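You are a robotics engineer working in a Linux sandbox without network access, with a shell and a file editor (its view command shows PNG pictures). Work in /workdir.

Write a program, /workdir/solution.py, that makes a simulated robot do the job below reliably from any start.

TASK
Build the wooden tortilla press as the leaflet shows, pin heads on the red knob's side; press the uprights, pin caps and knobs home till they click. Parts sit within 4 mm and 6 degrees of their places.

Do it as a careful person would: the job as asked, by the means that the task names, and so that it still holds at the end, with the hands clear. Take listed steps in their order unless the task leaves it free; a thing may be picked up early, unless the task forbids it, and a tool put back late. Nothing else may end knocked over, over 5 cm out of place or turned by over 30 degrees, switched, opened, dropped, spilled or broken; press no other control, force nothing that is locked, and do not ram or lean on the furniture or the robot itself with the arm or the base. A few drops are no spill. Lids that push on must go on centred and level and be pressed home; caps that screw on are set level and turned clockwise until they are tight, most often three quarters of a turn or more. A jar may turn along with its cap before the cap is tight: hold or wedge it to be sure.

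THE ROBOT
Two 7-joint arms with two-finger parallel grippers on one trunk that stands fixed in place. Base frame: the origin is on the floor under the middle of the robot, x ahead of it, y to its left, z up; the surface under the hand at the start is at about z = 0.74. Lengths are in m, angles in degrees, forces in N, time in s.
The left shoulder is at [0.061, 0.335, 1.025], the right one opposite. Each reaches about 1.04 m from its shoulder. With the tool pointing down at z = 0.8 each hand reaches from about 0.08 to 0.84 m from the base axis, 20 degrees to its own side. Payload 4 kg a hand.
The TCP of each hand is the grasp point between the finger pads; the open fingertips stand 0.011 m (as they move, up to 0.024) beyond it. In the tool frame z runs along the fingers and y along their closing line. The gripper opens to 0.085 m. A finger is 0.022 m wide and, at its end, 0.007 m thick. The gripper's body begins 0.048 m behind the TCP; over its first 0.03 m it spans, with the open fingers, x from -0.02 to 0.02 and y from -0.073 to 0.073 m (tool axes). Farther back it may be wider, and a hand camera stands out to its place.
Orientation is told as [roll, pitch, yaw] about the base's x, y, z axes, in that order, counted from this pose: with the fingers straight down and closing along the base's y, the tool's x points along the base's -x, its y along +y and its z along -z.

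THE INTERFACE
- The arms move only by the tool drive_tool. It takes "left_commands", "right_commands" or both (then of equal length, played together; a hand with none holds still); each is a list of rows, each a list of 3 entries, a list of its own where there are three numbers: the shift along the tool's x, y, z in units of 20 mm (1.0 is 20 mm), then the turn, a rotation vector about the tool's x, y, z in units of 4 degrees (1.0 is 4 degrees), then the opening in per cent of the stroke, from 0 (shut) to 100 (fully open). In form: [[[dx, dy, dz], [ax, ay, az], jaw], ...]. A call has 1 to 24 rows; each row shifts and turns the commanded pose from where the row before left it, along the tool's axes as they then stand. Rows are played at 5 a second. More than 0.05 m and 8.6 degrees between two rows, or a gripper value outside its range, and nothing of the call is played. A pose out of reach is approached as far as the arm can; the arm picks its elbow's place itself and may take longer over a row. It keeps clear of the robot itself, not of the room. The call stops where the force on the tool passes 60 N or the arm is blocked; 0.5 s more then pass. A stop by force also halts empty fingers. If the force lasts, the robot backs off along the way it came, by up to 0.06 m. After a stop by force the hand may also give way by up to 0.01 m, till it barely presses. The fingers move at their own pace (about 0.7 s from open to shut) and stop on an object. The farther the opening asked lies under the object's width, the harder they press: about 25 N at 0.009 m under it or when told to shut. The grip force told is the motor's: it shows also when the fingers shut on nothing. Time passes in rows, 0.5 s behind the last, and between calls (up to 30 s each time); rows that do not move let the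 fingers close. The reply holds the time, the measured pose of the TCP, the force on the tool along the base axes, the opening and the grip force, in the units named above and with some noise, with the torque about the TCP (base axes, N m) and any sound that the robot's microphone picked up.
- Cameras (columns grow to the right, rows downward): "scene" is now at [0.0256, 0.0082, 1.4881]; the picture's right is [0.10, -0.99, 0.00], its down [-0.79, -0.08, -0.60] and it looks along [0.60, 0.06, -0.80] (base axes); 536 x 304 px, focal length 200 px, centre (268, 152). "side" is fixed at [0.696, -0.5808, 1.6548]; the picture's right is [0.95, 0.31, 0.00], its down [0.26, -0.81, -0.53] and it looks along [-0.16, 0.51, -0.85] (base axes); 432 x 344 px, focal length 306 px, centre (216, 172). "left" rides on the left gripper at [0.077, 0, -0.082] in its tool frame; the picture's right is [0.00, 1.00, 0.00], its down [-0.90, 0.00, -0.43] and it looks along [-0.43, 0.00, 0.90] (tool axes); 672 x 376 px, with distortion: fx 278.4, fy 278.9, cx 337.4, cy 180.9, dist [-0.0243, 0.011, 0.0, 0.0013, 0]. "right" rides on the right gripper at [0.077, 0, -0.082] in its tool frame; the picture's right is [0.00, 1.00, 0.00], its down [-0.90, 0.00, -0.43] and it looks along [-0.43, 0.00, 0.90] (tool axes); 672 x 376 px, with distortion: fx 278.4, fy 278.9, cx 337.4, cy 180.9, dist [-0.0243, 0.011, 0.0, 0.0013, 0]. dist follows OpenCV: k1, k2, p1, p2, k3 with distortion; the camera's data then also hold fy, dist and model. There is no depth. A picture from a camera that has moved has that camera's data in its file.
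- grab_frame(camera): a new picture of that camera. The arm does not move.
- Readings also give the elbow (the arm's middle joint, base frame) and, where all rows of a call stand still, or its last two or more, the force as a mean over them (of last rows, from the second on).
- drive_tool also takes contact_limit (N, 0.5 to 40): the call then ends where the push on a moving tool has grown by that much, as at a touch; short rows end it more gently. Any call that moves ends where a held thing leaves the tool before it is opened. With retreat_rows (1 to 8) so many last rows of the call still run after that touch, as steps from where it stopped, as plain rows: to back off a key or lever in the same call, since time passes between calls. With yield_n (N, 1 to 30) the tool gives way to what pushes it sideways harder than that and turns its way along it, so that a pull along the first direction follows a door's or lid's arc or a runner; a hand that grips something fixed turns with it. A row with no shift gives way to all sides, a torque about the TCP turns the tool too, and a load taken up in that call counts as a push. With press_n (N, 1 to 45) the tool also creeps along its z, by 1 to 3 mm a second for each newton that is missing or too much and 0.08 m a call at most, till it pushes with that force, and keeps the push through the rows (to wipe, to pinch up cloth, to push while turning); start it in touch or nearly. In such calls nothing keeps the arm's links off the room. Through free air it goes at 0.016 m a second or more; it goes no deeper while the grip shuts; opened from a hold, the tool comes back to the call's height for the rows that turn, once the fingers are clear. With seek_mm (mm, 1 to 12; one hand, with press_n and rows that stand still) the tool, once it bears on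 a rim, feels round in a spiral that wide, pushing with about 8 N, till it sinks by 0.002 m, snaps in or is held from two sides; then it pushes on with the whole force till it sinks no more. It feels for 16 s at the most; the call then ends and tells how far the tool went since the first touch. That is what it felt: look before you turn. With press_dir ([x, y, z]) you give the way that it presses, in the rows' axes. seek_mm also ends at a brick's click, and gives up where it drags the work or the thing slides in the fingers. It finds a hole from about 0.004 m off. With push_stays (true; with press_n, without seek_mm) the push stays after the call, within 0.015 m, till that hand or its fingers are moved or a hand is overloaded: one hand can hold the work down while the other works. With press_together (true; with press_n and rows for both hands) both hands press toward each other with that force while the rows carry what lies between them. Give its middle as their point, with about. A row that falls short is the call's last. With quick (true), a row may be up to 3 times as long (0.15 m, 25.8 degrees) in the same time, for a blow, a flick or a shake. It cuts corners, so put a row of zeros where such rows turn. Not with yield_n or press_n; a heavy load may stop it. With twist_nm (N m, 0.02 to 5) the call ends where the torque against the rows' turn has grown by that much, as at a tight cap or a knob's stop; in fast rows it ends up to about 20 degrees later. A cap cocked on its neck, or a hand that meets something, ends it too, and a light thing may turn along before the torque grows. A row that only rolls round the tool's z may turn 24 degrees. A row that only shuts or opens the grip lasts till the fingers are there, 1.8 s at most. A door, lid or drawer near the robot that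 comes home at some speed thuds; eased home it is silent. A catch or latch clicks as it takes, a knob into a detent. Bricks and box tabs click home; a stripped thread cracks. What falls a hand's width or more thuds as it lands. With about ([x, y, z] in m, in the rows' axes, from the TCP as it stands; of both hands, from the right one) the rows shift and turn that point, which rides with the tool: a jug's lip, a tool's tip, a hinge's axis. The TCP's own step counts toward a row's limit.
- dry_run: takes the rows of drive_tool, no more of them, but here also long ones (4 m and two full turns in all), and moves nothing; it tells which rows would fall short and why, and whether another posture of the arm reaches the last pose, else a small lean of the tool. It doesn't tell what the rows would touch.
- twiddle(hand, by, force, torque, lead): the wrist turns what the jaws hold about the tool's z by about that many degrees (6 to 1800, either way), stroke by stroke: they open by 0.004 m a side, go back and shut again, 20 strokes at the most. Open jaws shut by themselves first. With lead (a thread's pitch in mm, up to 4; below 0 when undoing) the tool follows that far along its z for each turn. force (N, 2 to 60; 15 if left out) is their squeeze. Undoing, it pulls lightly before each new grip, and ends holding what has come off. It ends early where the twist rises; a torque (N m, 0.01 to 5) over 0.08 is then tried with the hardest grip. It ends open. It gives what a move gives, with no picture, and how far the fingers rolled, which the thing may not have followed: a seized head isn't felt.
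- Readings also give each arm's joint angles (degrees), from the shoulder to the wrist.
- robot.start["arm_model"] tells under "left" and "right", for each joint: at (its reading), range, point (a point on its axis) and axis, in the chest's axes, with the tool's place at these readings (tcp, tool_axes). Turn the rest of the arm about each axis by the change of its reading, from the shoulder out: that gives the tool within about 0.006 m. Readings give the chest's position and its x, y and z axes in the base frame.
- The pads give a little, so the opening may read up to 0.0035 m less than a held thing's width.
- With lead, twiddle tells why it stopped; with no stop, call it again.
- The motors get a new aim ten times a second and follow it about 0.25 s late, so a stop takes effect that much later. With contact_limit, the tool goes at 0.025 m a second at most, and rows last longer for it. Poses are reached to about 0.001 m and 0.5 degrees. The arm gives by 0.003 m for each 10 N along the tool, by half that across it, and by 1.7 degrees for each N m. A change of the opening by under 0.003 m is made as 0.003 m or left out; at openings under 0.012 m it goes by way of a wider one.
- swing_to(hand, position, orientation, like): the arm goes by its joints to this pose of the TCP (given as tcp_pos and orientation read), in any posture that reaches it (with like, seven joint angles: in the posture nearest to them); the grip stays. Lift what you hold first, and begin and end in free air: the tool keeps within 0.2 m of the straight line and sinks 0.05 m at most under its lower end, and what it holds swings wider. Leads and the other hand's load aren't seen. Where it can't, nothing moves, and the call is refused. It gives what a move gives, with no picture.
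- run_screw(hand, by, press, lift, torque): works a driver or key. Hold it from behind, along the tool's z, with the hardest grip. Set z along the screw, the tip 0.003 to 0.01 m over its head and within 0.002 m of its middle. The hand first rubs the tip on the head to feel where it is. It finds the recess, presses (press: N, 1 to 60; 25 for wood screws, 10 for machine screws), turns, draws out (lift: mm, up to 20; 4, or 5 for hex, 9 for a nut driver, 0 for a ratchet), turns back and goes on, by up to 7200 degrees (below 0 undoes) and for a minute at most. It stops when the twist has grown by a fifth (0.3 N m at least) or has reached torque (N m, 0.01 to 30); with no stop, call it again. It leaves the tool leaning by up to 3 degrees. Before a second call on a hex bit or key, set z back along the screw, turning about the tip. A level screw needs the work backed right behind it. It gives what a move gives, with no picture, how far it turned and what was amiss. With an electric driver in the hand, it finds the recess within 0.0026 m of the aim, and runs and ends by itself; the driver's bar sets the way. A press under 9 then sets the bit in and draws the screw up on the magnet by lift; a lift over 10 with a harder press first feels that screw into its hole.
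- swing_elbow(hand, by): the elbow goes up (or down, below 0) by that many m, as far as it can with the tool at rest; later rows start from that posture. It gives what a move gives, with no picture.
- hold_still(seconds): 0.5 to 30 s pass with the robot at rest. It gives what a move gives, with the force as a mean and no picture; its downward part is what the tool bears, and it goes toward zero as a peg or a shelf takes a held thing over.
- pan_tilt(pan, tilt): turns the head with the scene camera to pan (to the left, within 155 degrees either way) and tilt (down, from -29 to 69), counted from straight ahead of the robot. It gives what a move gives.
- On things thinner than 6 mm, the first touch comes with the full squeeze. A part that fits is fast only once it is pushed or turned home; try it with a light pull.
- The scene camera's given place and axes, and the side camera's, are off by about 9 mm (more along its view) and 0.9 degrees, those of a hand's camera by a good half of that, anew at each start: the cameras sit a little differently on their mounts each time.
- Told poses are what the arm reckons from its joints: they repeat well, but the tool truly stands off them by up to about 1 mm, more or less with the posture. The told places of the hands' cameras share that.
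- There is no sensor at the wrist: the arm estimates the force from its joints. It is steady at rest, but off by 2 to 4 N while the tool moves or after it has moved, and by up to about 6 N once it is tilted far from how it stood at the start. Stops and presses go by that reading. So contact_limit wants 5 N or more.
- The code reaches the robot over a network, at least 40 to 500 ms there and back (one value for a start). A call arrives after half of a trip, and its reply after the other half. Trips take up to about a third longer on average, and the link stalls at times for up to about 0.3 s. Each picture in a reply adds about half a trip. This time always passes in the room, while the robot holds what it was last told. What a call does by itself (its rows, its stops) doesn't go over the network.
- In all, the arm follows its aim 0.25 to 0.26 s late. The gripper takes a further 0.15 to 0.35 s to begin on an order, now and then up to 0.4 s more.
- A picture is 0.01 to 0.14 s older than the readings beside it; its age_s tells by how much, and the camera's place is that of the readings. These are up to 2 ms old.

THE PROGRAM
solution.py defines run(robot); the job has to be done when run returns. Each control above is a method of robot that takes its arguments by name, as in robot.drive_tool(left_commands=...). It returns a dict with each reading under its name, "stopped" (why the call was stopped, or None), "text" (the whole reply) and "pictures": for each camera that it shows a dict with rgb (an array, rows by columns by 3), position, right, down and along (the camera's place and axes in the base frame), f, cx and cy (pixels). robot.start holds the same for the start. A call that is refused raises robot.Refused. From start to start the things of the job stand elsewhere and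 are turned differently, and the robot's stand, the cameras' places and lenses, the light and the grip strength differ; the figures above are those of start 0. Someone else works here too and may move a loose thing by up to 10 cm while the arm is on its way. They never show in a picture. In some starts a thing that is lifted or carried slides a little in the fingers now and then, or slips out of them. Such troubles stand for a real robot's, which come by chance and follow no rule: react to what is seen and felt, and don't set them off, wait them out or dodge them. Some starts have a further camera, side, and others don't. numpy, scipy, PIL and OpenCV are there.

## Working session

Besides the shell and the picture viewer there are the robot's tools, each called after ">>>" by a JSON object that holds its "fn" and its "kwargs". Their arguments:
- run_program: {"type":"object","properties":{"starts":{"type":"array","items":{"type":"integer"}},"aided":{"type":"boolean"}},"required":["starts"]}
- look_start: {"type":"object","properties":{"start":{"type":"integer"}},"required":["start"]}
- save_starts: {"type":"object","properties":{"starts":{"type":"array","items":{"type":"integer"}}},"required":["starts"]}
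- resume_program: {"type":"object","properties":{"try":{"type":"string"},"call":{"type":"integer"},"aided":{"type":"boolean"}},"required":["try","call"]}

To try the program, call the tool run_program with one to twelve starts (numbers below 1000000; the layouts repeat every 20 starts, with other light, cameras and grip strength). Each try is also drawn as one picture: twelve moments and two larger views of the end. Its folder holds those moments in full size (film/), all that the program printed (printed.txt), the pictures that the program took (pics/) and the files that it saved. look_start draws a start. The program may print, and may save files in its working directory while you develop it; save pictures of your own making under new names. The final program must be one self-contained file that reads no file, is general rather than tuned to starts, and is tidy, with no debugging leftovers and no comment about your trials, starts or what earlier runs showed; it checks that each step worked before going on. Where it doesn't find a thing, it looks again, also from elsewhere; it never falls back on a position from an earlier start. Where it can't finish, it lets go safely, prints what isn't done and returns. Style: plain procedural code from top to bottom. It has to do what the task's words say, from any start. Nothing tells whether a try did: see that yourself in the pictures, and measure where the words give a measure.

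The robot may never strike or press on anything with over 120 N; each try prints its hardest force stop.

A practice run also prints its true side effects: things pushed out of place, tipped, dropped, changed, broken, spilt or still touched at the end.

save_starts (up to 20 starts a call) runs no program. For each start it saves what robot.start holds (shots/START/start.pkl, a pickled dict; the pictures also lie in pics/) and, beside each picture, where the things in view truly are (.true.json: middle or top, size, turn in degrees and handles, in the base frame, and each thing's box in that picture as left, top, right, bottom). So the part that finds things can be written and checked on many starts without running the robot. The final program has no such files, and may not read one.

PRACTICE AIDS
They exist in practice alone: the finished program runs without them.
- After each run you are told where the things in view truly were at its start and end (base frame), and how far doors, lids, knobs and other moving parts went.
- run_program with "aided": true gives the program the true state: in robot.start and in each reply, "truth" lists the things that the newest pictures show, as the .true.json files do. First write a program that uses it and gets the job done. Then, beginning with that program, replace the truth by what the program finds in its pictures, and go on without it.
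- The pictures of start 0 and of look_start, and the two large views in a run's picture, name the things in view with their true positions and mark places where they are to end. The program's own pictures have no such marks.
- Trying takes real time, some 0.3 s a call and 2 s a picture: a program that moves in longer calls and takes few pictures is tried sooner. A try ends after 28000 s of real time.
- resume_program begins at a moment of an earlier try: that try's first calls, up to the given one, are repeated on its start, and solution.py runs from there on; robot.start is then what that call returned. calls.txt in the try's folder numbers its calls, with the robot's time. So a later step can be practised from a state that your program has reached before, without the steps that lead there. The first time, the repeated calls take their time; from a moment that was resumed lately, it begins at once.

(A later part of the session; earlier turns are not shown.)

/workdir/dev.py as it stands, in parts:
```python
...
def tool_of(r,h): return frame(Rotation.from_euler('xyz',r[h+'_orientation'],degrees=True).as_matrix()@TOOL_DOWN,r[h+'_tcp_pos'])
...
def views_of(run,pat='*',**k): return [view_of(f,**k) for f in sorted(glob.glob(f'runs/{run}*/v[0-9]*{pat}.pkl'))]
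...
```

```bash
cd /workdir && cat p5_a_plan.py p5_b_see.py dbg.py main.py dev.py par.sh t7.py
```

```text
# ---------------------------------------------------------------- choosing grasps

LEANS = (0, 15, 30, 38, 45, 52, 60, 75, 90)
HOVER = 0.05
PICK_ROOM = ((0.007, 0.0), (0.004, 0.4), (0.0025, 0.9))     # room beside each finger, and its cost
RELEASE_ROOM = ((0.004, 0.0), (0.002, 0.3))


def pinches(width, centre, across, leans, floors=((),), price=0.0):
    """Grasps in the part's frame. The pads meet the centre, the tool comes down the part's z and leans
    about the closing line. The fingertips are lifted clear of each set of floors: (normal, level)."""
    grasps = []
    for lean in leans:
        along = turn(across, lean)[:3, :3] @ -EZ
        for planes in floors:
            tip, lifted = np.array(centre) + 0.009 * along, 0.0
            for normal, level in planes:
                lift = max(0.0, level + 0.0018 + 0.011 * abs(np.cross(across, along) @ normal) - tip @ normal)
                tip, lifted = tip + lift * normal, lifted + lift
            for closing in (across, -across):
                pose = frame(np.column_stack([np.cross(closing, along), closing, along]), tip - tip_reach(width) * along)
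                if not any(np.allclose(pose, grasp["pose"]) for grasp in grasps):
                    grasps.append({"pose": pose, "width": width, "price": price + 30 * lifted})
    return grasps


def upright_grasps(hole, heights_):
    shoulder, face, edge = (EZ, 0), (EX, -0.009), (-EY, -0.018)
    grasps = pinches(0.056, (0, 0, 0.010), EZ, ()) if hole else []
    for z, price in heights_:
        grasps += pinches(0.036, (0, 0, z), EY, LEANS + (110, 130), ((shoulder,), (shoulder, face)), price)
        grasps += pinches(0.018, (0, 0, z + 0.005), EX, LEANS + (110,), ((shoulder,), (shoulder, edge)), price)
    return grasps


def round_grasps(width, z, top, floor):
    side = (EX, -width / 2)
    return (pinches(width, (0, 0, z), EY, LEANS, (floor, floor + (side,)))
            + pinches(width, (0, 0, z), EY, (110, 135) if floor else (105,), ((side, (-EZ, -top)),)))


def beam_grasps(width, centre, floor, price=0.0):
    """Grasps across a bar along y; those that turn the camera towards the part's hole cost less."""
    grasps = pinches(width, centre, EX, (-30, -15, 0, 15, 30), (((EZ, floor),),), price)
    for grasp in grasps:
        grasp["price"] += 0.4 * (grasp["pose"][1, 0] * (centre[1] - 0.04) > 0) + 0.5 * abs(grasp["pose"][1, 2])
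    return grasps


GRASPS = {
    "cheek": upright_grasps(CHEEK_HOLE, [(0.014, 0)]),
    "post": upright_grasps(POST_HOLE, [(0.035, 0), (0.054, 0.1), (0.014, 0.3)]),
    "plate": beam_grasps(0.022, (0, 0.012, 0.034), 0.021),
    "lever": beam_grasps(0.024, (0, 0.075, 0), -0.011) + beam_grasps(0.024, (0, 0.12, 0), -0.011, 0.3)
    + beam_grasps(0.024, (0, 0.17, 0), -0.011, 0.8),
    "long pin": round_grasps(0.022, 0.006, PIN_HEAD, ()),
    "short pin": round_grasps(0.022, 0.006, PIN_HEAD, ()),
    "cap": round_grasps(0.022, 0.008, CAP_HEIGHT, ((EZ, 0),)),
    "red knob": round_grasps(0.028, 0.020, 0.0275, ((EZ, 0),)),
    "green knob": round_grasps(0.0416, 0.024, 0.0355, ((EZ, 0),)),
}


def twins(name):
    """The turns that leave the part looking the same."""
    count = 24 if kind(name) in ROUND else 2 if kind(name) in ("cheek", "post") else 1
    return np.array([turn(EZ, 360 * k / count) for k in range(count)])


def rate(hand, stops, widths, rooms, maps):
    """What it costs the hand to be at each column of tool poses in turn, and the opening to use there."""
    costs, openings = np.where(stops[0][:, 2, 2] < -0.1, 0.0, np.inf), widths.copy()
    for poses in stops + [shift(0, 0, HOVER) @ stops[0]]:
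        alive = np.flatnonzero(np.isfinite(costs))
        if len(alive):
            costs[alive] = np.maximum(costs[alive], postures(hand, poses[alive])[1].min(1))
    for width in np.unique(widths):
        alive = np.flatnonzero(np.isfinite(costs) & (widths == width))
        shut = np.max([crowding(maps, poses[alive], width) for poses in stops], axis=0)
        costs[alive[np.isinf(shut)]] = np.inf
        alive, shut = alive[np.isfinite(shut)], shut[np.isfinite(shut)]
        spread = np.array([np.maximum(shut, crowding(maps, stops[-1][alive], width + 2 * room)) + price for room, price in rooms])
        costs[alive] += spread.min(0)
        openings[alive] += 2 * np.array(rooms)[spread.argmin(0), 0]
    return costs, openings


def holds(hand, name, grasps, courses, rooms, maps):
    """For each grasp, its best tool poses along the part's course: cost, tool poses and opening.
    A course is a list of the part's poses; there is one for each grasp."""
    turns, offsets = twins(name), np.array([grasp["pose"] for grasp in grasps])
    stops = [(stop[:, None] @ turns @ offsets[:, None]).reshape(-1, 4, 4) for stop in np.swapaxes(courses, 0, 1)]
    costs, openings = rate(hand, stops, np.repeat([grasp["width"] for grasp in grasps], len(turns)), rooms, maps)
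    best = costs.reshape(len(grasps), -1).argmin(1) + len(turns) * np.arange(len(grasps))
    return costs[best], np.swapaxes(stops, 0, 1)[best], openings[best]


def at_rest(hand, name, grasps, pose, rooms, maps):
    return holds(hand, name, grasps, np.array([[pose]] * len(grasps)), rooms, maps)


def travel(name):
    """How far the part moves along its z from the first touch till it is home."""
    return PIN_SHAFT.get(name, {"cheek": TENON, "post": TENON, "plate": 0.034, "lever": 0.031}.get(kind(name), PEG_HEIGHT))


def course(name, grasp, goal):
    """Where the part waits before its place, and how far in the fingers can take it."""
    lowest = carry(grasp["pose"], hand_cloud(grasp["width"])[0])[:, 2].min()
    short = max(0.0, 0.004 - lowest) if abs(goal[2, 2]) < 0.5 else 0.0
    return [goal @ shift(0, 0, travel(name) + 0.005), goal @ shift(0, 0, short)]


def at_goal(hand, name, grasps, goal, maps):
    return holds(hand, name, grasps, np.array([course(name, grasp, goal) for grasp in grasps]), RELEASE_ROOM, maps)


def pokes(hand, face, maps):
    """Poses in which the shut fingertips touch the face's origin to push along its -z, best first, and their costs."""
    poses, prices, tip = [], [], tip_reach(0.0)
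    for lean in (0, 20, 30, 45, 60, 75, 90):
        for side in (1, -1):
            touch = np.array([side * 0.011 * (lean > 0), 0, tip - 0.005 * (lean == 90)])
            for roll in range(0, 360, 15):
                poses.append(face @ turn(EZ, roll) @ turn(EY, 180 - side * lean) @ frame(at=-touch))
                prices.append(0.004 * lean)
    poses = np.array(poses)
    stops = [frame(at=face[:3, 2] * out) @ poses for out in (0.015, 0.004)]
    costs = rate(hand, stops, np.zeros(len(poses)), ((0, 0),), maps)[0] + prices
    order = np.argsort(costs)[:np.isfinite(costs).sum()]
    return poses[order], costs[order]


def open_spots(name, maps, count=7):
    """Level places with much room about them, well inside the table and within both arms' reach."""
    top = cv2.resize(maps[0], None, fx=0.3, fy=0.3, interpolation=cv2.INTER_NEAREST)
    spots = MAP_CORNER + CELL / 0.3 * np.indices(top.shape).transpose(1, 2, 0)
    on_table = np.zeros(top.shape, np.uint8)
    cv2.fillConvexPoly(on_table, ((TABLE["outline"][:, :2] - MAP_CORNER) / CELL * 0.3)[:, ::-1].astype(np.int32), 1)
    radius = np.linalg.norm(shape(name)["size"][:2] if name in ("plate", "lever") else shape(name)["size"]) / 2 + 0.008
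    found = []
    for level in [TABLE["z"]] + [PARTS[n][2, 3] for n in ("base", "block", "board") if n in PARTS]:
        flat = cv2.distanceTransform(on_table * (np.abs(top - level) < 0.002), cv2.DIST_L2, 5) * CELL / 0.3
        free = cv2.distanceTransform(on_table * (top < level + 0.008), cv2.DIST_L2, 5) * CELL / 0.3
        away = np.linalg.norm((spots - (0.5, 0.0)) * (1, 0.7), axis=2)
        found.append((np.where(flat > radius, np.minimum(free, 0.12) + np.minimum(flat, radius + 0.02) - 0.3 * away, -9), level))
    places = []
    for _ in range(count):
        score, level = max(found, key=lambda f: f[0].max())
        spot = spots[np.unravel_index(score.argmax(), score.shape)]
        if score.max() > -9:
            places.append(np.append(spot, level))
        for score, _ in found:
            score[np.linalg.norm(spots - spot, axis=2) < 0.08] = -9
    return places


def layovers(name, maps):
    """Poses in which the part may be laid down, to be taken anew."""
    part, poses = shape(name), []
    rests = RESTING.get(kind(name), [np.eye(4)])[:1 if kind(name) == "lever" else 2]
    for rest in rests:
        under = -((part["corners"] - part["middle"]) @ rest[2, :3]).min()
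        for spot in open_spots(name, maps):
            for yaw in [0] if kind(name) in ROUND and rest[2, 2] > 0.99 else range(0, 360, 30):
                poses.append(frame(at=spot + under * EZ) @ turn(EZ, yaw) @ rest @ frame(at=-part["middle"]))
    return poses


def plan(name, goal, extra=None):
    """The cheapest way to get the part to its goal: cost, hand, tool pose and opening for the grasp, and the pose
    at which to lay it down first, if any. Extra holds further costs for each hand that places it."""
    maps, grasps = ground([name]), GRASPS[kind(name)]
    prices = np.array([grasp["price"] for grasp in grasps])
    picks = {hand: at_rest(hand, name, grasps, PARTS[name], PICK_ROOM, maps) for hand in HANDS}
    ends = {hand: at_goal(hand, name, grasps, goal, maps)[0] + prices + (extra or {}).get(hand, 0) for hand in HANDS}

    def option(hand, costs, layover=None):
        k = costs.argmin()
        return {"cost": costs[k], "name": name, "hand": hand, "grasp": grasps[k], "tool": picks[hand][1][k, 0],
                "opening": picks[hand][2][k], "layover": layover, "goal": goal}

    best = min((option(hand, picks[hand][0] + ends[hand]) for hand in HANDS), key=lambda o: o["cost"])
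    first = {hand: np.argsort(picks[hand][0] + prices)[:16] for hand in HANDS}
    last = {hand: np.argsort(ends[hand])[:16] for hand in HANDS}
    least = min(ends[hand].min() for hand in HANDS) + min((picks[hand][0] + prices).min() for hand in HANDS) + 1.0
    if not least < best["cost"] - 0.3:
        return best
    for pose in layovers(name, maps):
        onward = min((at_rest(hand, name, [grasps[k] for k in last[hand]], pose, PICK_ROOM[:2], maps)[0] + ends[hand][last[hand]]).min()
                     for hand in HANDS)
        onward = min(onward, 9 + pose[:3, 2] @ PARTS[name][:3, 2] * np.sign(PARTS[name][2, 2] - 0.01) ** 2)
        for hand in HANDS if 1.0 + onward < best["cost"] else ():
            costs = np.full(len(grasps), np.inf)
            costs[first[hand]] = at_rest(hand, name, [grasps[k] for k in first[hand]], pose, RELEASE_ROOM, maps)[0]
            best = min(best, option(hand, costs + picks[hand][0] + prices + 1.0 + onward, pose), key=lambda o: o["cost"])
    return best


# ---------------------------------------------------------------- keeping track of things

SURVEY = {"left": ((0.55, 0.40), (0.64, 0.14), (0.45, 0.22)), "right": ((0.46, -0.08), (0.66, -0.14), (0.54, -0.36))}
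OVERHEAD = frame(np.array([[0, -1, 0], [-1, 0, 0], [0, 0, -1.0]]).T)
WHOLE_TABLE = np.array([SEARCH_CORNER, SEARCH_CORNER + SEARCH_SIZE])
SMALL_PARTS = (["cheek 1", "cheek 2", "post 1", "post 2"], ["long pin", "short pin"], ["cap 1", "cap 2"],
               ["red knob"], ["green knob"])
BUILT = []      # the parts that sit on the base


def middle_of(name):
    return carry(PARTS[name], shape(name)["middle"])


def survey(offset=0.0):
    """Pictures of the whole table from above."""
    views = []
    for hand in HANDS:
        park(OTHER[hand])
        for x, y in SURVEY[hand]:
            if go(hand, [shift(x + offset, y - offset, TABLE["z"] + 0.41) @ OVERHEAD @ inv(MOUNT[hand])]):
                views.append(snap(hand))
    return views


def collect(names, views, zone, least, **options):
    """Finds as many of the named parts as the views show well enough."""
    names = [name for name in names if name not in world()]
    while names:
        quality, name, pose = search(names, views, world(), zone, **options)
        if quality < least:
            break
        PARTS[name] = pose
        names.remove(name)


def work_zone():
    """The table without the end where other people's things lie."""
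    zone = WHOLE_TABLE.copy()
    if "board" in PARTS:
        zone[1, 1] = PARTS["board"][1, 3] + 0.22
    return zone


def calibrate(views, names, coarse):
    """Corrects the cameras' seats on the hands, the table's height and the parts' poses together."""
    for reaches in [(10, 8, 6, 5, 4, 3)] * coarse + [(3, 2, 2, 1.5, 1.5, 1.5)]:
        groups = [([name], freedom((0.004, 0.004, 0), (0, 0, 1))) for name in names if name in PARTS]
        PARTS.update(fit(views, PARTS, groups, reaches, freedom((0.004,) * 3, (0.6,) * 3))[0])


def find_all(views):
    for name in ("base", "block"):
        collect([name], views, WHOLE_TABLE, 0.15, reaches=(10, 8, 6, 4, 3, 2), count=2)
    if "base" not in PARTS:
        return
    calibrate(views, ("base", "block"), 2)
    collect(["leaflet"], views, PARTS["base"][:2, 3] + np.array([(0.2, -0.25), (0.5, 0.25)]), 0.5, count=1)
    for name in ("board", "plate", "lever"):
        collect([name], views, work_zone(), 0.25, count=3)
    for name in ("base", "block", "lever"):
        if name in PARTS:
            PARTS[name] = right_way_round(name, views, PARTS)
    for names in SMALL_PARTS:
        collect(names, views, work_zone(), 0.35)


def get_bearings():
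    """Surveys the table, calibrates both cameras on the base and finds every part."""
    views = survey()
    find_table(views)
    find_all(views)
    if "base" not in PARTS:
        views += survey(0.05)
        find_all(views)
    if "base" not in PARTS:
        return False
    for hand in HANDS[::-1]:
        park(OTHER[hand])
        side = ARM[hand]["side"]
        for x, y in ((0.8, 0), (0.1, -0.8 * side), (-0.3, 0.2 * side), (0.4, 0.6 * side)):
            views += filter(None, [look(hand, middle_of("base"), 0.25, unit(np.array([x, y, -1.0])))])
    calibrate(views, ("base", "block"), 2)
    TABLE["views"] = views
    for name in ("base", "block", "lever"):
        if name in PARTS:
            PARTS[name] = right_way_round(name, views, PARTS)
    for name in [name for name in PARTS if name not in ("base", "block", "leaflet")]:
        PARTS[name] = fit(views, PARTS, [([name], slack(name, PARTS[name]))], (7, 5, 4, 3, 2, 1.5))[0][name]
    del PARTS["leaflet"]
    collect(["leaflet"], views, PARTS["base"][:2, 3] + np.array([(0.2, -0.25), (0.5, 0.25)]), 0.5, count=1)
    return True


import pickle as _pk, time as _time
_snap0, _act0 = snap, act
_LOGF = open("log.txt", "a")
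np.set_printoptions(precision=4, suppress=True, linewidth=200)
_LOG = {"n": 0, "calls": 0, "tag": ""}
def dbg(*a):
    print("[%d %.0fs]" % (_LOG["calls"], NOW.get("clock", 0)), *[np.round(x, 4) if isinstance(x, (np.ndarray, float)) else x for x in a], file=_LOGF, flush=True)
def act(control, **arguments):
    _LOG["calls"] += 1
    try:
        r = _act0(control, **arguments)
    except Exception as e:
        dbg("REFUSED", control, str(e)[:200]); raise
    extra = [l for l in r["text"].split("\n") if not l.startswith(("left_", "right_", "clock", "chest", "head pan", "left joints", "right joints", "truth"))]
    if control != "grab_frame" and (extra or control == "swing_to"): dbg("  ", control, {k: v for k, v in arguments.items() if "commands" not in k and k not in ("like", "position", "orientation", "press_dir")}, extra)
    return r
_dry0 = passes_dry_run
def passes_dry_run(hand, path):
    _LOG["calls"] += 1
    ok = _dry0(hand, path)
    if not ok: dbg("dry run failed", hand, path[-1][:3, 3])
    return ok
def snap(hand):
    v = _snap0(hand)
    pic = dict(NOW["pictures"][hand]); pic["rgb"] = cv2.imencode(".png", np.asarray(pic["rgb"]))[1]
    _pk.dump(dict(pic=pic, hand=hand, r={k: x for k, x in NOW.items() if k not in ("pictures", "robot", "text", "arm_model")}, parts=dict(PARTS), held=dict(HELD), mount=dict(MOUNT), table=dict(TABLE), call=_LOG["calls"]),
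             open("v%03d_%s%s.pkl" % (_LOG["n"], hand, _LOG["tag"]), "wb"))
    v["id"] = _LOG["n"]; _LOG["n"] += 1
    return v
_NAMES={'tortilla press base':'base','press plate':'plate','press lever':'lever','hinge cheek':'cheek','lever post':'post','long pin':'long pin','short pin':'short pin','pin cap':'cap','small red knob':'red knob','large green knob':'green knob','socket block':'block','parts board':'board','leaflet':'leaflet'}
def truth_poses(things):
    P={}
    for t in things:
        if t['name'] not in _NAMES: continue
        k=_NAMES[t['name']]; n=k
        if k in('cheek','post','cap'): n=k+(' 2' if k+' 1' in P else ' 1')
        R=turn(EZ,t['yaw'])
        if k in('cheek','post') and t['tilt']>45: R=R@turn(EY,90)
        P[n]=frame(at=t['centre'])@R@frame(at=-MODELS[k]['middle'])
    return P

def truth_err(tag=""):
    if "truth" not in NOW: return
    out=[]
    for t in NOW["truth"]:
        k=_NAMES.get(t["name"])
        W=world(); c=[(np.linalg.norm(carry(W[n],shape(n)["middle"])-t["centre"]),n) for n in W if kind(n)==k]
        if c:
            n=min(c)[1]; out.append("%s %s"%(n,((carry(W[n],shape(n)["middle"])-t["centre"])*1000).round(1)))
    dbg("est-truth",tag,"; ".join(out))
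def F(h): return np.round(NOW[h+"_force"],1)

def run(robot):
    NOW.update(robot.start,robot=robot); load_arms(robot.start)
    t0=_time.time(); get_bearings(); dbg(sorted(PARTS),_time.time()-t0,[ (MOUNT[h][:3,3]*1000).round(1) for h in HANDS])
    park('left'); h='right'
    look(h,middle_of('block'),.35); truth_err()
    lying=[n for n in SMALL_PARTS[0] if abs(PARTS[n][2,0])>.9]
    def drag(n,face,by,lean,force):
        P,c=pokes(h,face,ground([n]))
        k=np.flatnonzero(np.abs(np.degrees(np.arccos(-P[:,2,2]))-lean)<3)
        if len(k)==0: dbg('no poke',n,lean); return
        p=P[k[0]]
        if not go(h,[moved(p,(0,0,.03)),p,moved(p,by)]): dbg('no go'); return
        set_jaws(h,0)
        before=[t for t in (snap(h),NOW['truth'])[1] if _NAMES.get(t['name'])==kind(n)]
        slide(h,moved(p,(0,0,-.004)),step=.005,contact_limit=5); dbg('touch',(tool(h)[:3,3]-p[:3,3])*1000,F(h))
        d=list(tool(h)[:3,:3].T@-EZ)
        drive(h,[],rest=3,press_n=force,press_dir=d); dbg('pressed',(tool(h)[:3,3]-p[:3,3])*1000,F(h))
        slide(h,moved(tool(h),by),step=.005,press_n=force,press_dir=d); dbg('dragged',(tool(h)[:3,3]-p[:3,3])*1000,F(h))
        slide(h,moved(tool(h),(0,0,.06))); set_jaws(h,.085)
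        after=[t for t in (snap(h),NOW['truth'])[1] if _NAMES.get(t['name'])==kind(n)]
        dbg(n,lean,force,by,[(t['centre'],t['yaw']) for t in before],[(t['centre'],t['yaw']) for t in after])
        PARTS[n]=moved(PARTS[n],by)
    for n,lean,force in zip(lying,(0,30,20),(6,6,12)):
        drag(n,frame(at=middle_of(n)+(0,0,.009)),np.array([.03,0,0]),lean,force)
    drag('base',PARTS['base'],np.array([-.03,0,0]),0,25)
    drag('base',PARTS['base'],np.array([-.04,0,0]),20,40)
    park(h)
import pickle,glob,sys,time
for _f in ('p1_geom.py','p2_fit.py','p3_find.py','p4_arm.py')+tuple(sorted(glob.glob('p5_*.py'))): exec(compile(open(_f).read(),_f,'exec'))
np.set_printoptions(precision=4,suppress=True,linewidth=170)
def load(f): return pickle.load(open(f,'rb'))
def tool_of(r,h): return frame(Rotation.from_euler('xyz',r[h+'_orientation'],degrees=True).as_matrix()@TOOL_DOWN,r[h+'_tcp_pos'])
def old_view(f):
    d=load(f); h='left' if '_left' in f else 'right'
    v=make_view(h,d['pic'],{k:tool_of(d['r'],k) for k in HANDS},{k:d['r'][k+'_finger_gap'] for k in HANDS}); v['file']=f; v['pic']=d['pic']; return v
def overlay(view,poses,names,sc=4,around=None,half=(110,80),hands=False,gamma=0.7,dots=True):
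    im=(255*(view['rgb'][:,:,::-1]/255.)**gamma).astype(np.uint8)
    if around is None: c=np.array([336,188]); half=(336,188)
    else: c=np.round(project(view,np.array([around],float))[0][0]).astype(int)
    o=c-half
    M=np.array([[sc,0,-o[0]*sc],[0,sc,-o[1]*sc]],float)
    im=cv2.warpAffine(im,M,(int(2*half[0]*sc),int(2*half[1]*sc)),flags=cv2.INTER_CUBIC)
    for n in names:
        i=visible_edges(view,n,poses)
        if len(i)==0: continue
        px=project(view,carry(poses[n],shape(n)['at'][i]))[0]
        for p in (px-o)*sc: cv2.circle(im,tuple(np.round(p*8).astype(int)),8 if sc>2 else 5,(255,255,0),-1,cv2.LINE_AA,3)
    if hands:
        for pose,b in hand_solids(view):
            px,l=project(view,carry(pose,b['corners']))
            if l[:,2].min()>0.006: cv2.polylines(im,[cv2.convexHull(((px-o)*sc).astype(np.int32))],True,(0,255,255),1)
    return im
def grid(ims,cols,out='pics/a.png'):
    ims=list(ims); H=max(i.shape[0] for i in ims); W=max(i.shape[1] for i in ims)
    ims=[np.pad(i,((0,H-i.shape[0]),(0,W-i.shape[1]),(0,0))) for i in ims]
    while len(ims)%cols: ims.append(ims[0]*0)
    cv2.imwrite(out,np.vstack([np.hstack(ims[i:i+cols]) for i in range(0,len(ims),cols)]))
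NAMES={'tortilla press base':'base','press plate':'plate','press lever':'lever','hinge cheek':'cheek','lever post':'post','long pin':'long pin','short pin':'short pin','pin cap':'cap','small red knob':'red knob','large green knob':'green knob','socket block':'block','parts board':'board','leaflet':'leaflet'}
def truth_poses(things):
    "poses from truth; lying uprights get a guessed roll"
    P={}
    for t in things:
        if t['name'] not in NAMES: continue
        k=NAMES[t['name']]; n=k
        if k in('cheek','post','cap'): n=k+(' 2' if k+' 1' in P else ' 1')
        R=turn(EZ,t['yaw'])
        if k in('cheek','post') and t['tilt']>45: R=R@turn(EY,90)
        P[n]=frame(at=t['centre'])@R@frame(at=-MODELS[k]['middle'])
    return P
def start_truth(s):
    import json; T={}
    for f in glob.glob(f'shots/{s}/pics/*.true.json'):
        for t in json.load(open(f))['things']: T[(t['name'],tuple(t['centre']))]=t
    return [T[k] for k in sorted(T)]
def view_of(f,use_axes=False):
    d=load(f); pic=dict(d['pic']); pic['rgb']=cv2.imdecode(pic['rgb'],1); h=d['hand']
    tools={k:tool_of(d['r'],k) for k in HANDS}
    if use_axes: tools[h][:3,:3]=Rotation.from_matrix(np.array([pic['right'],pic['down'],pic['along']]).T@CAMERA_AXES.T).as_matrix()
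    v=make_view(h,pic,tools,{k:d['r'][k+'_finger_gap'] for k in HANDS}); v['file']=f; v['d']=d; v['pic']=pic; return v
def views_of(run,pat='*',**k): return [view_of(f,**k) for f in sorted(glob.glob(f'runs/{run}*/v[0-9]*{pat}.pkl'))]
def survey_views(s): return [view_of(f,True) for f in sorted(glob.glob('runs/00[78]_start%d/v*.pkl'%s))]
LAB=load('labels.pkl')
def places(B):
    X=turn(EY,90); X2=turn(EY,-90)
    return [('cheek 1',B@shift(-CHEEK_X,SLOT_Y,0)),('cheek 2',B@shift(CHEEK_X,SLOT_Y,0)),('plate',B),('long pin',B@shift(.043,SLOT_Y,.02)@X),('cap 1',B@shift(-.044,SLOT_Y,.02)@X2),('red knob',B@frame(at=PLATE_PEG)),
     ('post 1',B@shift(-POST_X,-SLOT_Y,0)),('post 2',B@shift(POST_X,-SLOT_Y,0)),('lever',B@shift(0,-SLOT_Y,.06)),('short pin',B@shift(.031,-SLOT_Y,.06)@X),('cap 2',B@shift(-.032,-SLOT_Y,.06)@X2),('green knob',B@shift(0,-SLOT_Y,.06)@frame(at=LEVER_PEG))]
def setup(s):
    L,M,T=LAB[s]; F,M=load('found%d.pkl'%s); MOUNT.update(M); GREEN.clear(); find_table(survey_views(s))
    load_arms(load('shots/%d/start.pkl'%s)); PARTS.clear(); PARTS.update(L)
    if s in (7,10,18): PARTS.update({k:F[k] for k in('post 1','post 2')})
#!/bin/bash
# par.sh script a b c ... : splits the arguments over two processes
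export OMP_NUM_THREADS=1 OPENBLAS_NUM_THREADS=1 OPENCV_FOR_THREADS_NUM=1
s=$1; shift; A=(); B=(); i=0; for x in "$@"; do if (( i++ % 2 == 0 )); then A+=($x); else B+=($x); fi; done
python3 $s "${A[@]}" > o1.txt 2>&1 & python3 $s "${B[@]}" > o2.txt 2>&1; wait; cat o1.txt o2.txt
exec(open('dev.py').read())
if __name__=='__main__':
  for s in map(int,sys.argv[1:]):
    setup(s); msg=[]; t0=time.time()
    for n,g in places(PARTS['base']):
        o=plan(n,g); lean=np.degrees(np.arccos(-o['grasp']['pose'][2,2]))
        why=''
        if o['cost']>8:
            m=ground([n]); G=GRASPS[kind(n)]
            why='P'*int(all(np.isinf(at_rest(h,n,G,PARTS[n],PICK_ROOM,m)[0]).all() for h in HANDS))+'G'*int(all(np.isinf(at_goal(h,n,G,g,m)[0]).all() for h in HANDS))
        msg.append('%s %s%.1f%s%s'%(n[:2],o['hand'][0].upper(),o['cost'],'*' if o['layover'] is not None else '',why)); PARTS[n]=g
    B=PARTS['base']; print(s,B[:2,3].round(2),round(np.degrees(np.arctan2(B[1,0],B[0,0]))),'%.0fs'%(time.time()-t0),', '.join(msg),flush=True)
```

```bash
cd /workdir && sed -n 50,85p p4_arm.py && cat tab.txt | head -40 && ls runs && ls runs/009* | head -40 && cat dims.py
```

```text
    chest = frame(np.array(start["chest axes"]).T, start["chest position"])
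    for hand in HANDS:
        told = start["arm_model"][hand]
        point, axis = carry(chest, np.array(told["point"])), unit(np.array(told["axis"]) @ chest[:3, :3].T)
        ARM[hand] = {"at": np.radians(told["at"]), "range": np.radians(told["range"]), "point": point, "axis": axis,
                     "tool": chest @ frame(np.array(told["tool_axes"]).T, told["tcp"]),
                     "shoulder": np.append(point[0, :2], point[1, 2]), "sense": np.sign(axis[0, 2]),
                     "side": 1 if hand == "left" else -1}


def forward(hand, angles):
    """For rows of joint angles: the tool's rotation and place, each joint's axis and place."""
    arm, axes, points = ARM[hand], [], []
    rotation, offset = np.tile(np.eye(3), (len(angles), 1, 1)), 0
    for j in range(7):
        axes.append(rotation @ arm["axis"][j])
        points.append(rotation @ arm["point"][j] + offset)
        rotation = rotation @ Rotation.from_rotvec(np.outer(angles[:, j] - arm["at"][j], arm["axis"][j])).as_matrix()
        offset = points[-1] - rotation @ arm["point"][j]
    return rotation @ arm["tool"][:3, :3], rotation @ arm["tool"][:3, 3] + offset, np.stack(axes, 1), np.stack(points, 1)


def follow(hand, angles, paths):
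    """The joint angles along each path, with the least joint motion, as the robot moves them."""
    track = []
    for goal in paths.transpose(1, 0, 2, 3):
        for _ in range(3):
            rotation, place, axes, points = forward(hand, angles)
            error = np.hstack([goal[:, :3, 3] - place, rotvec(goal[:, :3, :3] @ rotation.transpose(0, 2, 1))])
            jacobian = np.concatenate([np.cross(axes, place[:, None] - points), axes], axis=2)
            step = jacobian @ np.linalg.solve(jacobian.transpose(0, 2, 1) @ jacobian + 2e-5 * np.eye(6), error[..., None])
            angles = angles + np.clip(step[..., 0], -0.4, 0.4)
        track.append(np.where(np.abs(error).max(1, keepdims=True) < 0.003, angles, 9.0))
    return np.stack(track, 1)


START 0 ['scene', 'right', 'left', 'side'] [0.4455, 0.1143, 1.0926] [0.4812, -0.2531, 1.0517] [-0.0001, -0.0001, 1.0247] [5.7, 52.8]
   hinge cheek            [0.674, -0.152, 0.749] [0.018, 0.036, 0.056] 28.0 90 [0.74, 0.758] 
   hinge cheek            [0.722, -0.244, 0.749] [0.018, 0.036, 0.056] -75.0 90 [0.74, 0.758] 
   large green knob       [0.497, -0.408, 0.786] [0.042, 0.042, 0.036] -78.0 0 [0.768, 0.803] 
   lever post             [0.641, -0.413, 0.798] [0.018, 0.036, 0.096] -78.0 0 [0.75, 0.846] 
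   lever post             [0.701, -0.397, 0.749] [0.018, 0.036, 0.096] 95.0 90 [0.74, 0.758] 
   long pin               [0.556, -0.373, 0.802] [0.022, 0.022, 0.113] -78.0 180 [0.746, 0.859] 
   parts board            [0.582, 0.278, 0.743] [0.27, 0.3, 0.006] -87.0 0 [0.74, 0.746] 
   pin cap                [0.532, -0.263, 0.776] [0.022, 0.022, 0.016] -78.0 0 [0.768, 0.784] 
   pin cap                [0.544, -0.318, 0.776] [0.022, 0.022, 0.016] -78.0 0 [0.768, 0.784] 
   press lever            [0.529, 0.141, 0.765] [0.024, 0.262, 0.038] -92.0 0 [0.746, 0.784] 
   press plate            [0.537, 0.31, 0.769] [0.17, 0.21, 0.047] -119.0 0 [0.746, 0.793] [[0.523, 0.317, 0.782]]
   short pin              [0.568, -0.429, 0.79] [0.022, 0.022, 0.089] -78.0 180 [0.746, 0.835] 
   small red knob         [0.475, -0.306, 0.782] [0.028, 0.028, 0.028] -78.0 0 [0.768, 0.795] 
   socket block           [0.555, -0.345, 0.754] [0.23, 0.21, 0.028] -78.0 0 [0.74, 0.768] 
   tortilla press base    [0.629, -0.008, 0.756] [0.18, 0.28, 0.032] -83.0 0 [0.74, 0.772] 
START 1 ['scene', 'right', 'left', 'side'] [0.4785, 0.257, 0.9976] [0.5023, -0.2075, 1.0159] [-0.0001, 0.0001, 1.0248] [4.9, 50.4]
   hinge cheek            [0.718, -0.056, 0.749] [0.018, 0.036, 0.056] -165.0 90 [0.74, 0.758] 
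   hinge cheek            [0.791, -0.179, 0.749] [0.018, 0.036, 0.056] 109.0 90 [0.74, 0.758] 
   large green knob       [0.555, -0.26, 0.786] [0.042, 0.042, 0.036] -90.0 0 [0.768, 0.803] 
   lever post             [0.753, -0.3, 0.749] [0.018, 0.036, 0.096] 94.0 90 [0.74, 0.758] 
   lever post             [0.794, -0.087, 0.749] [0.018, 0.036, 0.096] -90.0 90 [0.74, 0.758] 
   long pin               [0.62, -0.238, 0.802] [0.022, 0.022, 0.113] -90.0 180 [0.746, 0.859] 
   parts board            [0.603, 0.387, 0.743] [0.27, 0.3, 0.006] -88.0 0 [0.74, 0.746] 
   pin cap                [0.62, -0.182, 0.776] [0.022, 0.022, 0.016] -90.0 0 [0.768, 0.784] 
   pin cap                [0.62, -0.125, 0.776] [0.022, 0.022, 0.016] -90.0 0 [0.768, 0.784] 
   press lever            [0.606, 0.282, 0.765] [0.024, 0.262, 0.038] -88.0 0 [0.746, 0.784] 
   press plate            [0.651, 0.424, 0.769] [0.17, 0.21, 0.047] 7.0 0 [0.746, 0.793] [[0.653, 0.409, 0.782]]
   short pin              [0.62, -0.295, 0.79] [0.022, 0.022, 0.089] -90.0 180 [0.746, 0.835] 
   small red knob         [0.555, -0.155, 0.782] [0.028, 0.028, 0.028] -90.0 0 [0.768, 0.795] 
   socket block           [0.625, -0.21, 0.754] [0.23, 0.21, 0.028] -90.0 0 [0.74, 0.768] 
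   tortilla press base    [0.675, 0.103, 0.756] [0.18, 0.28, 0.032] 97.0 0 [0.74, 0.772] 
START 2 ['scene', 'right', 'left', 'side'] [0.539, 0.069, 1.0882] [0.5514, -0.4247, 1.0151] [-0.0, -0.0001, 1.025] [-2.6, 49.6]
   hinge cheek            [0.708, -0.219, 0.749] [0.018, 0.036, 0.056] 130.0 90 [0.74, 0.758] 
   hinge cheek            [0.773, -0.288, 0.749] [0.018, 0.036, 0.056] 143.0 90 [0.74, 0.758] 
   large green knob       [0.555, -0.41, 0.786] [0.042, 0.042, 0.036] -90.0 0 [0.768, 0.803] 
   lever post             [0.752, -0.349, 0.749] [0.018, 0.036, 0.096] -89.0 90 [0.74, 0.758] 
   lever post             [0.778, -0.46, 0.749] [0.018, 0.036, 0.096] 40.0 90 [0.74, 0.758] 
   long pin               [0.62, -0.388, 0.802] [0.022, 0.022, 0.113] -90.0 180 [0.746, 0.859] 
   parts board            [0.604, 0.232, 0.743] [0.27, 0.3, 0.006] -85.0 0 [0.74, 0.746] 
002_start1
003_start3
004_start4
005_start4
006_start7
007_start0
007_start1
007_start2
007_start3
007_start4
007_start5
007_start6
007_start7
007_start8
007_start9
008_start10
008_start11
008_start12
008_start13
008_start14
008_start15
008_start16
008_start17
008_start18
008_start19
009_start9
calls.txt
film
film.png
log.txt
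pics
printed.txt
solution.py
v000_left.pkl
v001_left.pkl
v002_left.pkl
v003_right.pkl
v004_right.pkl
v005_right.pkl
v006_right.pkl
v007_right.pkl
v008_right.pkl
v009_right.pkl
v010_left.pkl
v011_left.pkl
v012_left.pkl
v013_left.pkl
v014_right.pkl
v015_right.pkl
v016_right.pkl
v017_right.pkl
v018_right.pkl
v019_right.pkl
v020_right.pkl
v021_right.pkl
v022_right.pkl
v023_right.pkl
v024_right.pkl
exec(open('dev.py').read())
from scipy.optimize import minimize
def score(V,P,name,w=0.7):
    s=0;n=0
    for v in V:
        i=visible_edges(v,name,P)
        if len(i)==0: continue
        pts=carry(P[name],shape(name)['at'][i])
        d=np.linalg.norm(pts-camera(v)[:3,3],axis=1)
        o,st,_=match_edges(v,pts,shape(name)['along'][i]@P[name][:3,:3].T,2.5)
        wt=(0.15/d)**2
        s+=np.sum(wt*np.clip(st/0.08,0,1)*(np.exp(-(o/w)**2)+0.5*np.exp(-(o/(2.5*w))**2))/1.5); n+=wt.sum()
    return s/max(n,1)
def tune(V,P,name,build,par,free=None,steps=(0.002,0.001,0.0005,0.00025),fr=None):
    par=dict(par); P=dict(P)
    def ev(p):
        MODELS[kind(name)]=build(**p); return score(V,P,name)
    for st in steps:
        for it in range(3):
            best=ev(par)
            if fr is not None:
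                P2,_=fit(V,P,[([name],fr)],(2,1.5)); P=P2; best=ev(par)
            ch=False
            for k in (free or par):
                for s in (1,-1):
                    while True:
                        q=dict(par); q[k]+=s*st
                        e=ev(q)
                        if e>best+1e-4: par=q; best=e; ch=True
                        else: break
            if not ch: break
        print(name,round(best,3),{k:round(v*1000,2) for k,v in par.items()},flush=True)
    ev(par); return par,P
```

View /workdir/start0/pics/000_side.png

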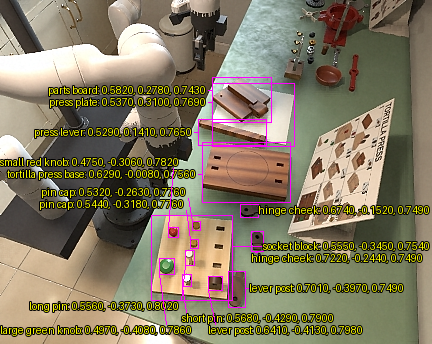

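```bash
cd /workdir && cat runs/009_start9/log.txt | cut -c1-600 | head -60; sed -n 85,110p p4_arm.py; cat runs/009_start9/printed.txt | head
```

```text
[67 132s] ['base', 'block', 'board', 'cap 1', 'cap 2', 'cheek 1', 'cheek 2', 'green knob', 'leaflet', 'lever', 'long pin', 'plate', 'post 1', 'post 2', 'red knob', 'short pin'] 179.1986 [array([ 69.5,   2. , -66.4]), array([ 82.7,   4. , -90.3])]
[73 149s] est-truth  base [ 0.   0.8 -1.2]; long pin [ 0.9  0.1 -0.9]; short pin [ 1.3  0.5 -1. ]; plate [ 0.1  2.  -0.7]; lever [-0.6  6.7 -6.8]; cheek 1 [ 0.5  0.9 -1.1]; cheek 2 [ 0.2  0.1 -1.2]; post 2 [ 1.   0.8 -1.1]; post 1 [ 1.4  0.4 -1.4]; cap 2 [ 0.3  0.6 -1.4]; cap 1 [ 0.5  0.4 -1.5]; red knob [ 0.2  1.1 -0.4]; green knob [ 1.3  1.1 -1.1]; block [ 0.5  1.  -1. ]; board [-0.8  1.2 -1.3]
[79 160s]    drive_tool {'contact_limit': 5} ["stopped in row 7 (right hand): the force on the tool changed by as much as was asked; the commanded pose now lies on the row's line, as far along as the tool got"]
[79 160s] touch [-0.0795 -0.3939  0.8148] [0.5 0.5 0.6]
[80 161s] pressed [ 0.3205 -0.0939  0.8148] [-1.2  0.2  6.5]
[81 163s] dragged [30.5205  1.2061  0.8148] [ 0.  -1.9  6.4]
[85 168s] cheek 1 0 6 [0.03 0.   0.  ] [([0.561, -0.152, 0.749], -97.0), ([0.554, -0.214, 0.749], 71.0)] [([0.592, -0.15, 0.749], -96.0), ([0.554, -0.214, 0.749], 71.0)]
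[91 178s]    drive_tool {'contact_limit': 5} ["stopped in row 7 (right hand): the force on the tool changed by as much as was asked; the commanded pose now lies on the row's line, as far along as the tool got"]
[91 178s] touch [ 0.1509 -0.0981  0.8628] [ 2.  -0.1  1.1]
[92 179s] pressed [0.6509 0.3019 0.8628] [ 0.1 -1.8  6.5]
[93 182s] dragged [31.1509  0.4019  1.0628] [-1.5  0.5  7.5]
[97 186s] cheek 2 30 6 [0.03 0.   0.  ] [([0.592, -0.15, 0.749], -96.0), ([0.554, -0.214, 0.749], 71.0)] [([0.592, -0.15, 0.749], -96.0), ([0.585, -0.214, 0.749], 66.0)]
[103 196s]    drive_tool {'contact_limit': 5} ["stopped in row 7 (right hand): the force on the tool changed by as much as was asked; the commanded pose now lies on the row's line, as far along as the tool got"]
[103 196s] touch [-0.1874 -0.05    0.5958] [ 0.6 -0.9  2.5]
[104 198s] pressed [-0.1874 -0.05    0.4958] [-2.2 -3.1 12.6]
[105 200s] dragged [29.6126  1.25    0.6958] [-3.2  0.2 13.1]
[109 204s] post 2 20 12 [0.03 0.   0.  ] [([0.509, -0.021, 0.749], -4.0), ([0.494, -0.263, 0.798], -93.0)] [([0.54, -0.02, 0.749], -4.0), ([0.494, -0.263, 0.798], -93.0)]
[115 216s]    drive_tool {'contact_limit': 5} ["stopped in row 7 (right hand): the force on the tool changed by as much as was asked; the commanded pose now lies on the row's line, as far along as the tool got"]
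[115 216s] touch [0.0824 0.4039 1.0058] [ 0.1 -1.2  1.3]
[116 217s] pressed [-0.0176  0.6039  0.9058] [-4.3 -8.  22.5]
[117 219s] dragged [-22.8176   3.2039   0.8058] [ 3.1 -2.5 28.3]
[121 223s] base 0 25 [-0.03  0.    0.  ] [([0.387, 0.086, 0.756], -78.0)] [([0.368, 0.088, 0.756], -77.0)]
[127 234s]    drive_tool {'contact_limit': 5} ["stopped in row 7 (right hand): the force on the tool changed by as much as was asked; the commanded pose now lies on the row's line, as far along as the tool got"]
[127 234s] touch [ 1.0038 -0.1568  0.7982] [-0.2 -1.7  0.2]
[128 235s] pressed [1.3038 0.3432 0.8982] [-3.2 -7.3 26.7]
[129 237s] dragged [-25.2962   4.8432   0.4982] [13.6 -0.3 40.1]
[133 242s] base 20 40 [-0.04  0.    0.  ] [([0.368, 0.088, 0.756], -77.0)] [([0.333, 0.088, 0.756], -76.0)]

def strain(hand, angles):
    """A cost for joints near their ends; infinite where they pass them."""
    low, high = ARM[hand]["range"].T
    margin = np.degrees(np.minimum(angles - low, high - angles)) - (0, 15, 0, 8, 0, 0, 0)
    cost = (np.maximum(0, 1 - margin / (20, 20, 20, 20, 20, 12, 20)) ** 2).sum(-1)
    return np.where(margin.min(-1) > 2, cost, np.inf)


def postures(hand, poses):
    """Joint angles that reach each pose, for every swivel of the elbow and both ways of the wrist, and their costs."""
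    def angle(a, b, about):
        return np.arctan2((np.cross(a, b) * about).sum(-1), (a * b).sum(-1))

    arm = ARM[hand]
    along, across = poses[:, None, :3, 2], poses[:, None, :3, 1]
    line = poses[:, None, :3, 3] - WRIST * along - arm["shoulder"]
    span = np.linalg.norm(line, axis=-1, keepdims=True)
    ahead = (span ** 2 + UPPER_ARM ** 2 - FOREARM ** 2) / (2 * span)
    outward = unit(np.cross(EZ, line))
    bulge = np.cos(SWIVELS)[:, None] * np.cross(unit(line), outward) + np.sin(SWIVELS)[:, None] * outward * arm["side"]
    upper = unit(ahead * unit(line) + np.sqrt(np.maximum(UPPER_ARM ** 2 - ahead ** 2, 1e-8)) * bulge)
    fore = unit(line - UPPER_ARM * upper)
    shoulder, elbow, wrist = unit(np.cross(EZ, upper)), unit(np.cross(upper, fore)), unit(np.cross(fore, along))
    angles = np.stack([angle(EY, shoulder, EZ) * arm["sense"], angle(EZ, upper, shoulder),
                       -angle(shoulder, elbow, upper) * arm["sense"], angle(upper, fore, elbow),
solution.py:1363: RuntimeWarning: invalid value encountered in arccos
  k=np.flatnonzero(np.abs(np.degrees(np.arccos(-P[:,2,2]))-lean)<3)
```

```bash
cd /workdir && cat > t9.py <<'E'
exec(open('dev.py').read())
V=views_of('009',use_axes=True)
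for v in V:
    d=v['d']; T={t['name']:t for t in d['r'].get('truth',[])}
    print(v['file'][-14:],d['call'],d['r']['clock'],tool_of(d['r'],v['hand'])[:3,3].round(2),[ (T[n]['centre'],T[n]['yaw'],T[n]['tilt']) for n in ('tortilla press base','press lever') if n in T])
E
python3 t9.py; grep -A16 "START 9 " tab.txt | cut -c1-110
```

```text
/v000_left.pkl 7 12.7 [0.52 0.4  1.04] [([0.441, 0.138, 0.756], -78.0, 0), ([0.419, 0.334, 0.765], -89.0, 0)]
/v001_left.pkl 11 17.2 [0.61 0.14 1.04] [([0.441, 0.138, 0.756], -78.0, 0), ([0.419, 0.334, 0.765], -89.0, 0)]
/v002_left.pkl 15 21.3 [0.42 0.22 1.04] [([0.441, 0.138, 0.756], -78.0, 0), ([0.419, 0.334, 0.765], -89.0, 0)]
v003_right.pkl 21 31.3 [ 0.43 -0.08  1.04] [([0.441, 0.138, 0.756], -78.0, 0), ([0.419, 0.334, 0.765], -89.0, 0)]
v004_right.pkl 25 35.3 [ 0.63 -0.14  1.04] [([0.441, 0.138, 0.756], -78.0, 0), ([0.419, 0.334, 0.765], -89.0, 0)]
v005_right.pkl 29 39.8 [ 0.51 -0.36  1.04] [([0.441, 0.138, 0.756], -78.0, 0), ([0.419, 0.334, 0.765], -89.0, 0)]
v006_right.pkl 33 72.0 [0.38 0.12 0.88] [([0.441, 0.138, 0.756], -78.0, 0), ([0.419, 0.334, 0.765], -89.0, 0)]
v007_right.pkl 39 86.1 [0.47 0.04 0.85] [([0.441, 0.138, 0.756], -78.0, 0), ([0.419, 0.334, 0.765], -89.0, 0)]
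v008_right.pkl 44 96.0 [0.44 0.15 0.9 ] [([0.441, 0.138, 0.756], -78.0, 0), ([0.419, 0.334, 0.765], -89.0, 0)]
v009_right.pkl 48 100.8 [0.39 0.17 0.89] [([0.441, 0.138, 0.756], -78.0, 0), ([0.419, 0.334, 0.765], -89.0, 0)]
/v010_left.pkl 55 117.2 [0.39 0.13 0.92] [([0.441, 0.138, 0.756], -78.0, 0), ([0.419, 0.334, 0.765], -89.0, 0)]
/v011_left.pkl 59 123.2 [0.44 0.26 0.87] [([0.441, 0.138, 0.756], -78.0, 0), ([0.419, 0.334, 0.765], -89.0, 0)]
/v012_left.pkl 63 127.6 [0.49 0.15 0.92] [([0.441, 0.138, 0.756], -78.0, 0), ([0.419, 0.334, 0.765], -89.0, 0)]
/v013_left.pkl 67 132.4 [0.42 0.08 0.91] [([0.441, 0.138, 0.756], -78.0, 0), ([0.419, 0.334, 0.765], -89.0, 0)]
v014_right.pkl 73 148.8 [ 0.4  -0.21  0.99] [([0.441, 0.138, 0.756], -78.0, 0), ([0.419, 0.334, 0.765], -89.0, 0)]
v015_right.pkl 78 156.4 [ 0.56 -0.15  0.81] [([0.441, 0.138, 0.756], -78.0, 0), ([0.419, 0.334, 0.765], -89.0, 0)]
v016_right.pkl 85 167.8 [ 0.59 -0.15  0.84] [([0.441, 0.138, 0.756], -78.0, 0), ([0.419, 0.334, 0.765], -89.0, 0)]
v017_right.pkl 90 174.7 [ 0.56 -0.21  0.81] [([0.441, 0.138, 0.756], -78.0, 0), ([0.419, 0.334, 0.765], -89.0, 0)]
v018_right.pkl 97 186.1 [ 0.59 -0.21  0.84] [([0.441, 0.138, 0.756], -78.0, 0), ([0.419, 0.334, 0.765], -89.0, 0)]
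v019_right.pkl 102 192.9 [ 0.51 -0.02  0.81] [([0.441, 0.138, 0.756], -78.0, 0), ([0.419, 0.334, 0.765], -89.0, 0)]
v020_right.pkl 109 204.2 [ 0.54 -0.02  0.84] [([0.441, 0.138, 0.756], -78.0, 0), ([0.419, 0.334, 0.765], -89.0, 0)]
v021_right.pkl 114 212.2 [0.44 0.14 0.82] [([0.387, 0.086, 0.756], -78.0, 0), ([0.419, 0.334, 0.765], -89.0, 0)]
v022_right.pkl 121 223.1 [0.41 0.14 0.84] [([0.368, 0.088, 0.756], -77.0, 0), ([0.419, 0.334, 0.765], -89.0, 0)]
v023_right.pkl 126 230.4 [0.41 0.14 0.83] [([0.368, 0.088, 0.756], -77.0, 0), ([0.419, 0.334, 0.765], -89.0, 0)]
v024_right.pkl 133 241.8 [0.37 0.14 0.83] [([0.333, 0.088, 0.756], -76.0, 0), ([0.419, 0.334, 0.765], -89.0, 0)]
START 9 ['scene', 'right', 'left', 'side'] [0.4997, 0.2135, 1.0609] [0.4389, -0.1375, 1.0683] [-0.0001, 0.0001
   hinge cheek            [0.554, -0.214, 0.749] [0.018, 0.036, 0.056] 71.0 90 [0.74, 0.758] 
   hinge cheek            [0.561, -0.152, 0.749] [0.018, 0.036, 0.056] -97.0 90 [0.74, 0.758] 
   large green knob       [0.356, -0.221, 0.786] [0.042, 0.042, 0.036] -93.0 0 [0.768, 0.803] 
   leaflet                [0.741, 0.211, 0.873] [0.42, 0.193, 0.265] -88.0 0 [0.74, 1.005] 
   lever post             [0.494, -0.263, 0.798] [0.018, 0.036, 0.096] -93.0 0 [0.75, 0.846] 
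   lever post             [0.509, -0.021, 0.749] [0.018, 0.036, 0.096] -4.0 90 [0.74, 0.758] 
   long pin               [0.422, -0.202, 0.802] [0.022, 0.022, 0.113] -93.0 180 [0.746, 0.859] 
   parts board            [0.418, 0.439, 0.743] [0.27, 0.3, 0.006] -89.0 0 [0.74, 0.746] 
   pin cap                [0.425, -0.146, 0.776] [0.022, 0.022, 0.016] -93.0 0 [0.768, 0.784] 
   pin cap                [0.428, -0.089, 0.776] [0.022, 0.022, 0.016] -93.0 0 [0.768, 0.784] 
   press lever            [0.419, 0.334, 0.765] [0.024, 0.262, 0.038] -89.0 0 [0.746, 0.784] 
   press plate            [0.385, 0.443, 0.769] [0.17, 0.21, 0.047] -89.0 0 [0.746, 0.793] [[0.37, 0.443, 0.78
   short pin              [0.419, -0.259, 0.79] [0.022, 0.022, 0.089] -93.0 180 [0.746, 0.835] 
   small red knob         [0.362, -0.116, 0.782] [0.028, 0.028, 0.028] -93.0 0 [0.768, 0.795] 
   socket block           [0.429, -0.175, 0.754] [0.23, 0.21, 0.028] -93.0 0 [0.74, 0.768] 
   tortilla press base    [0.441, 0.138, 0.756] [0.18, 0.28, 0.032] -78.0 0 [0.74, 0.772] 
```

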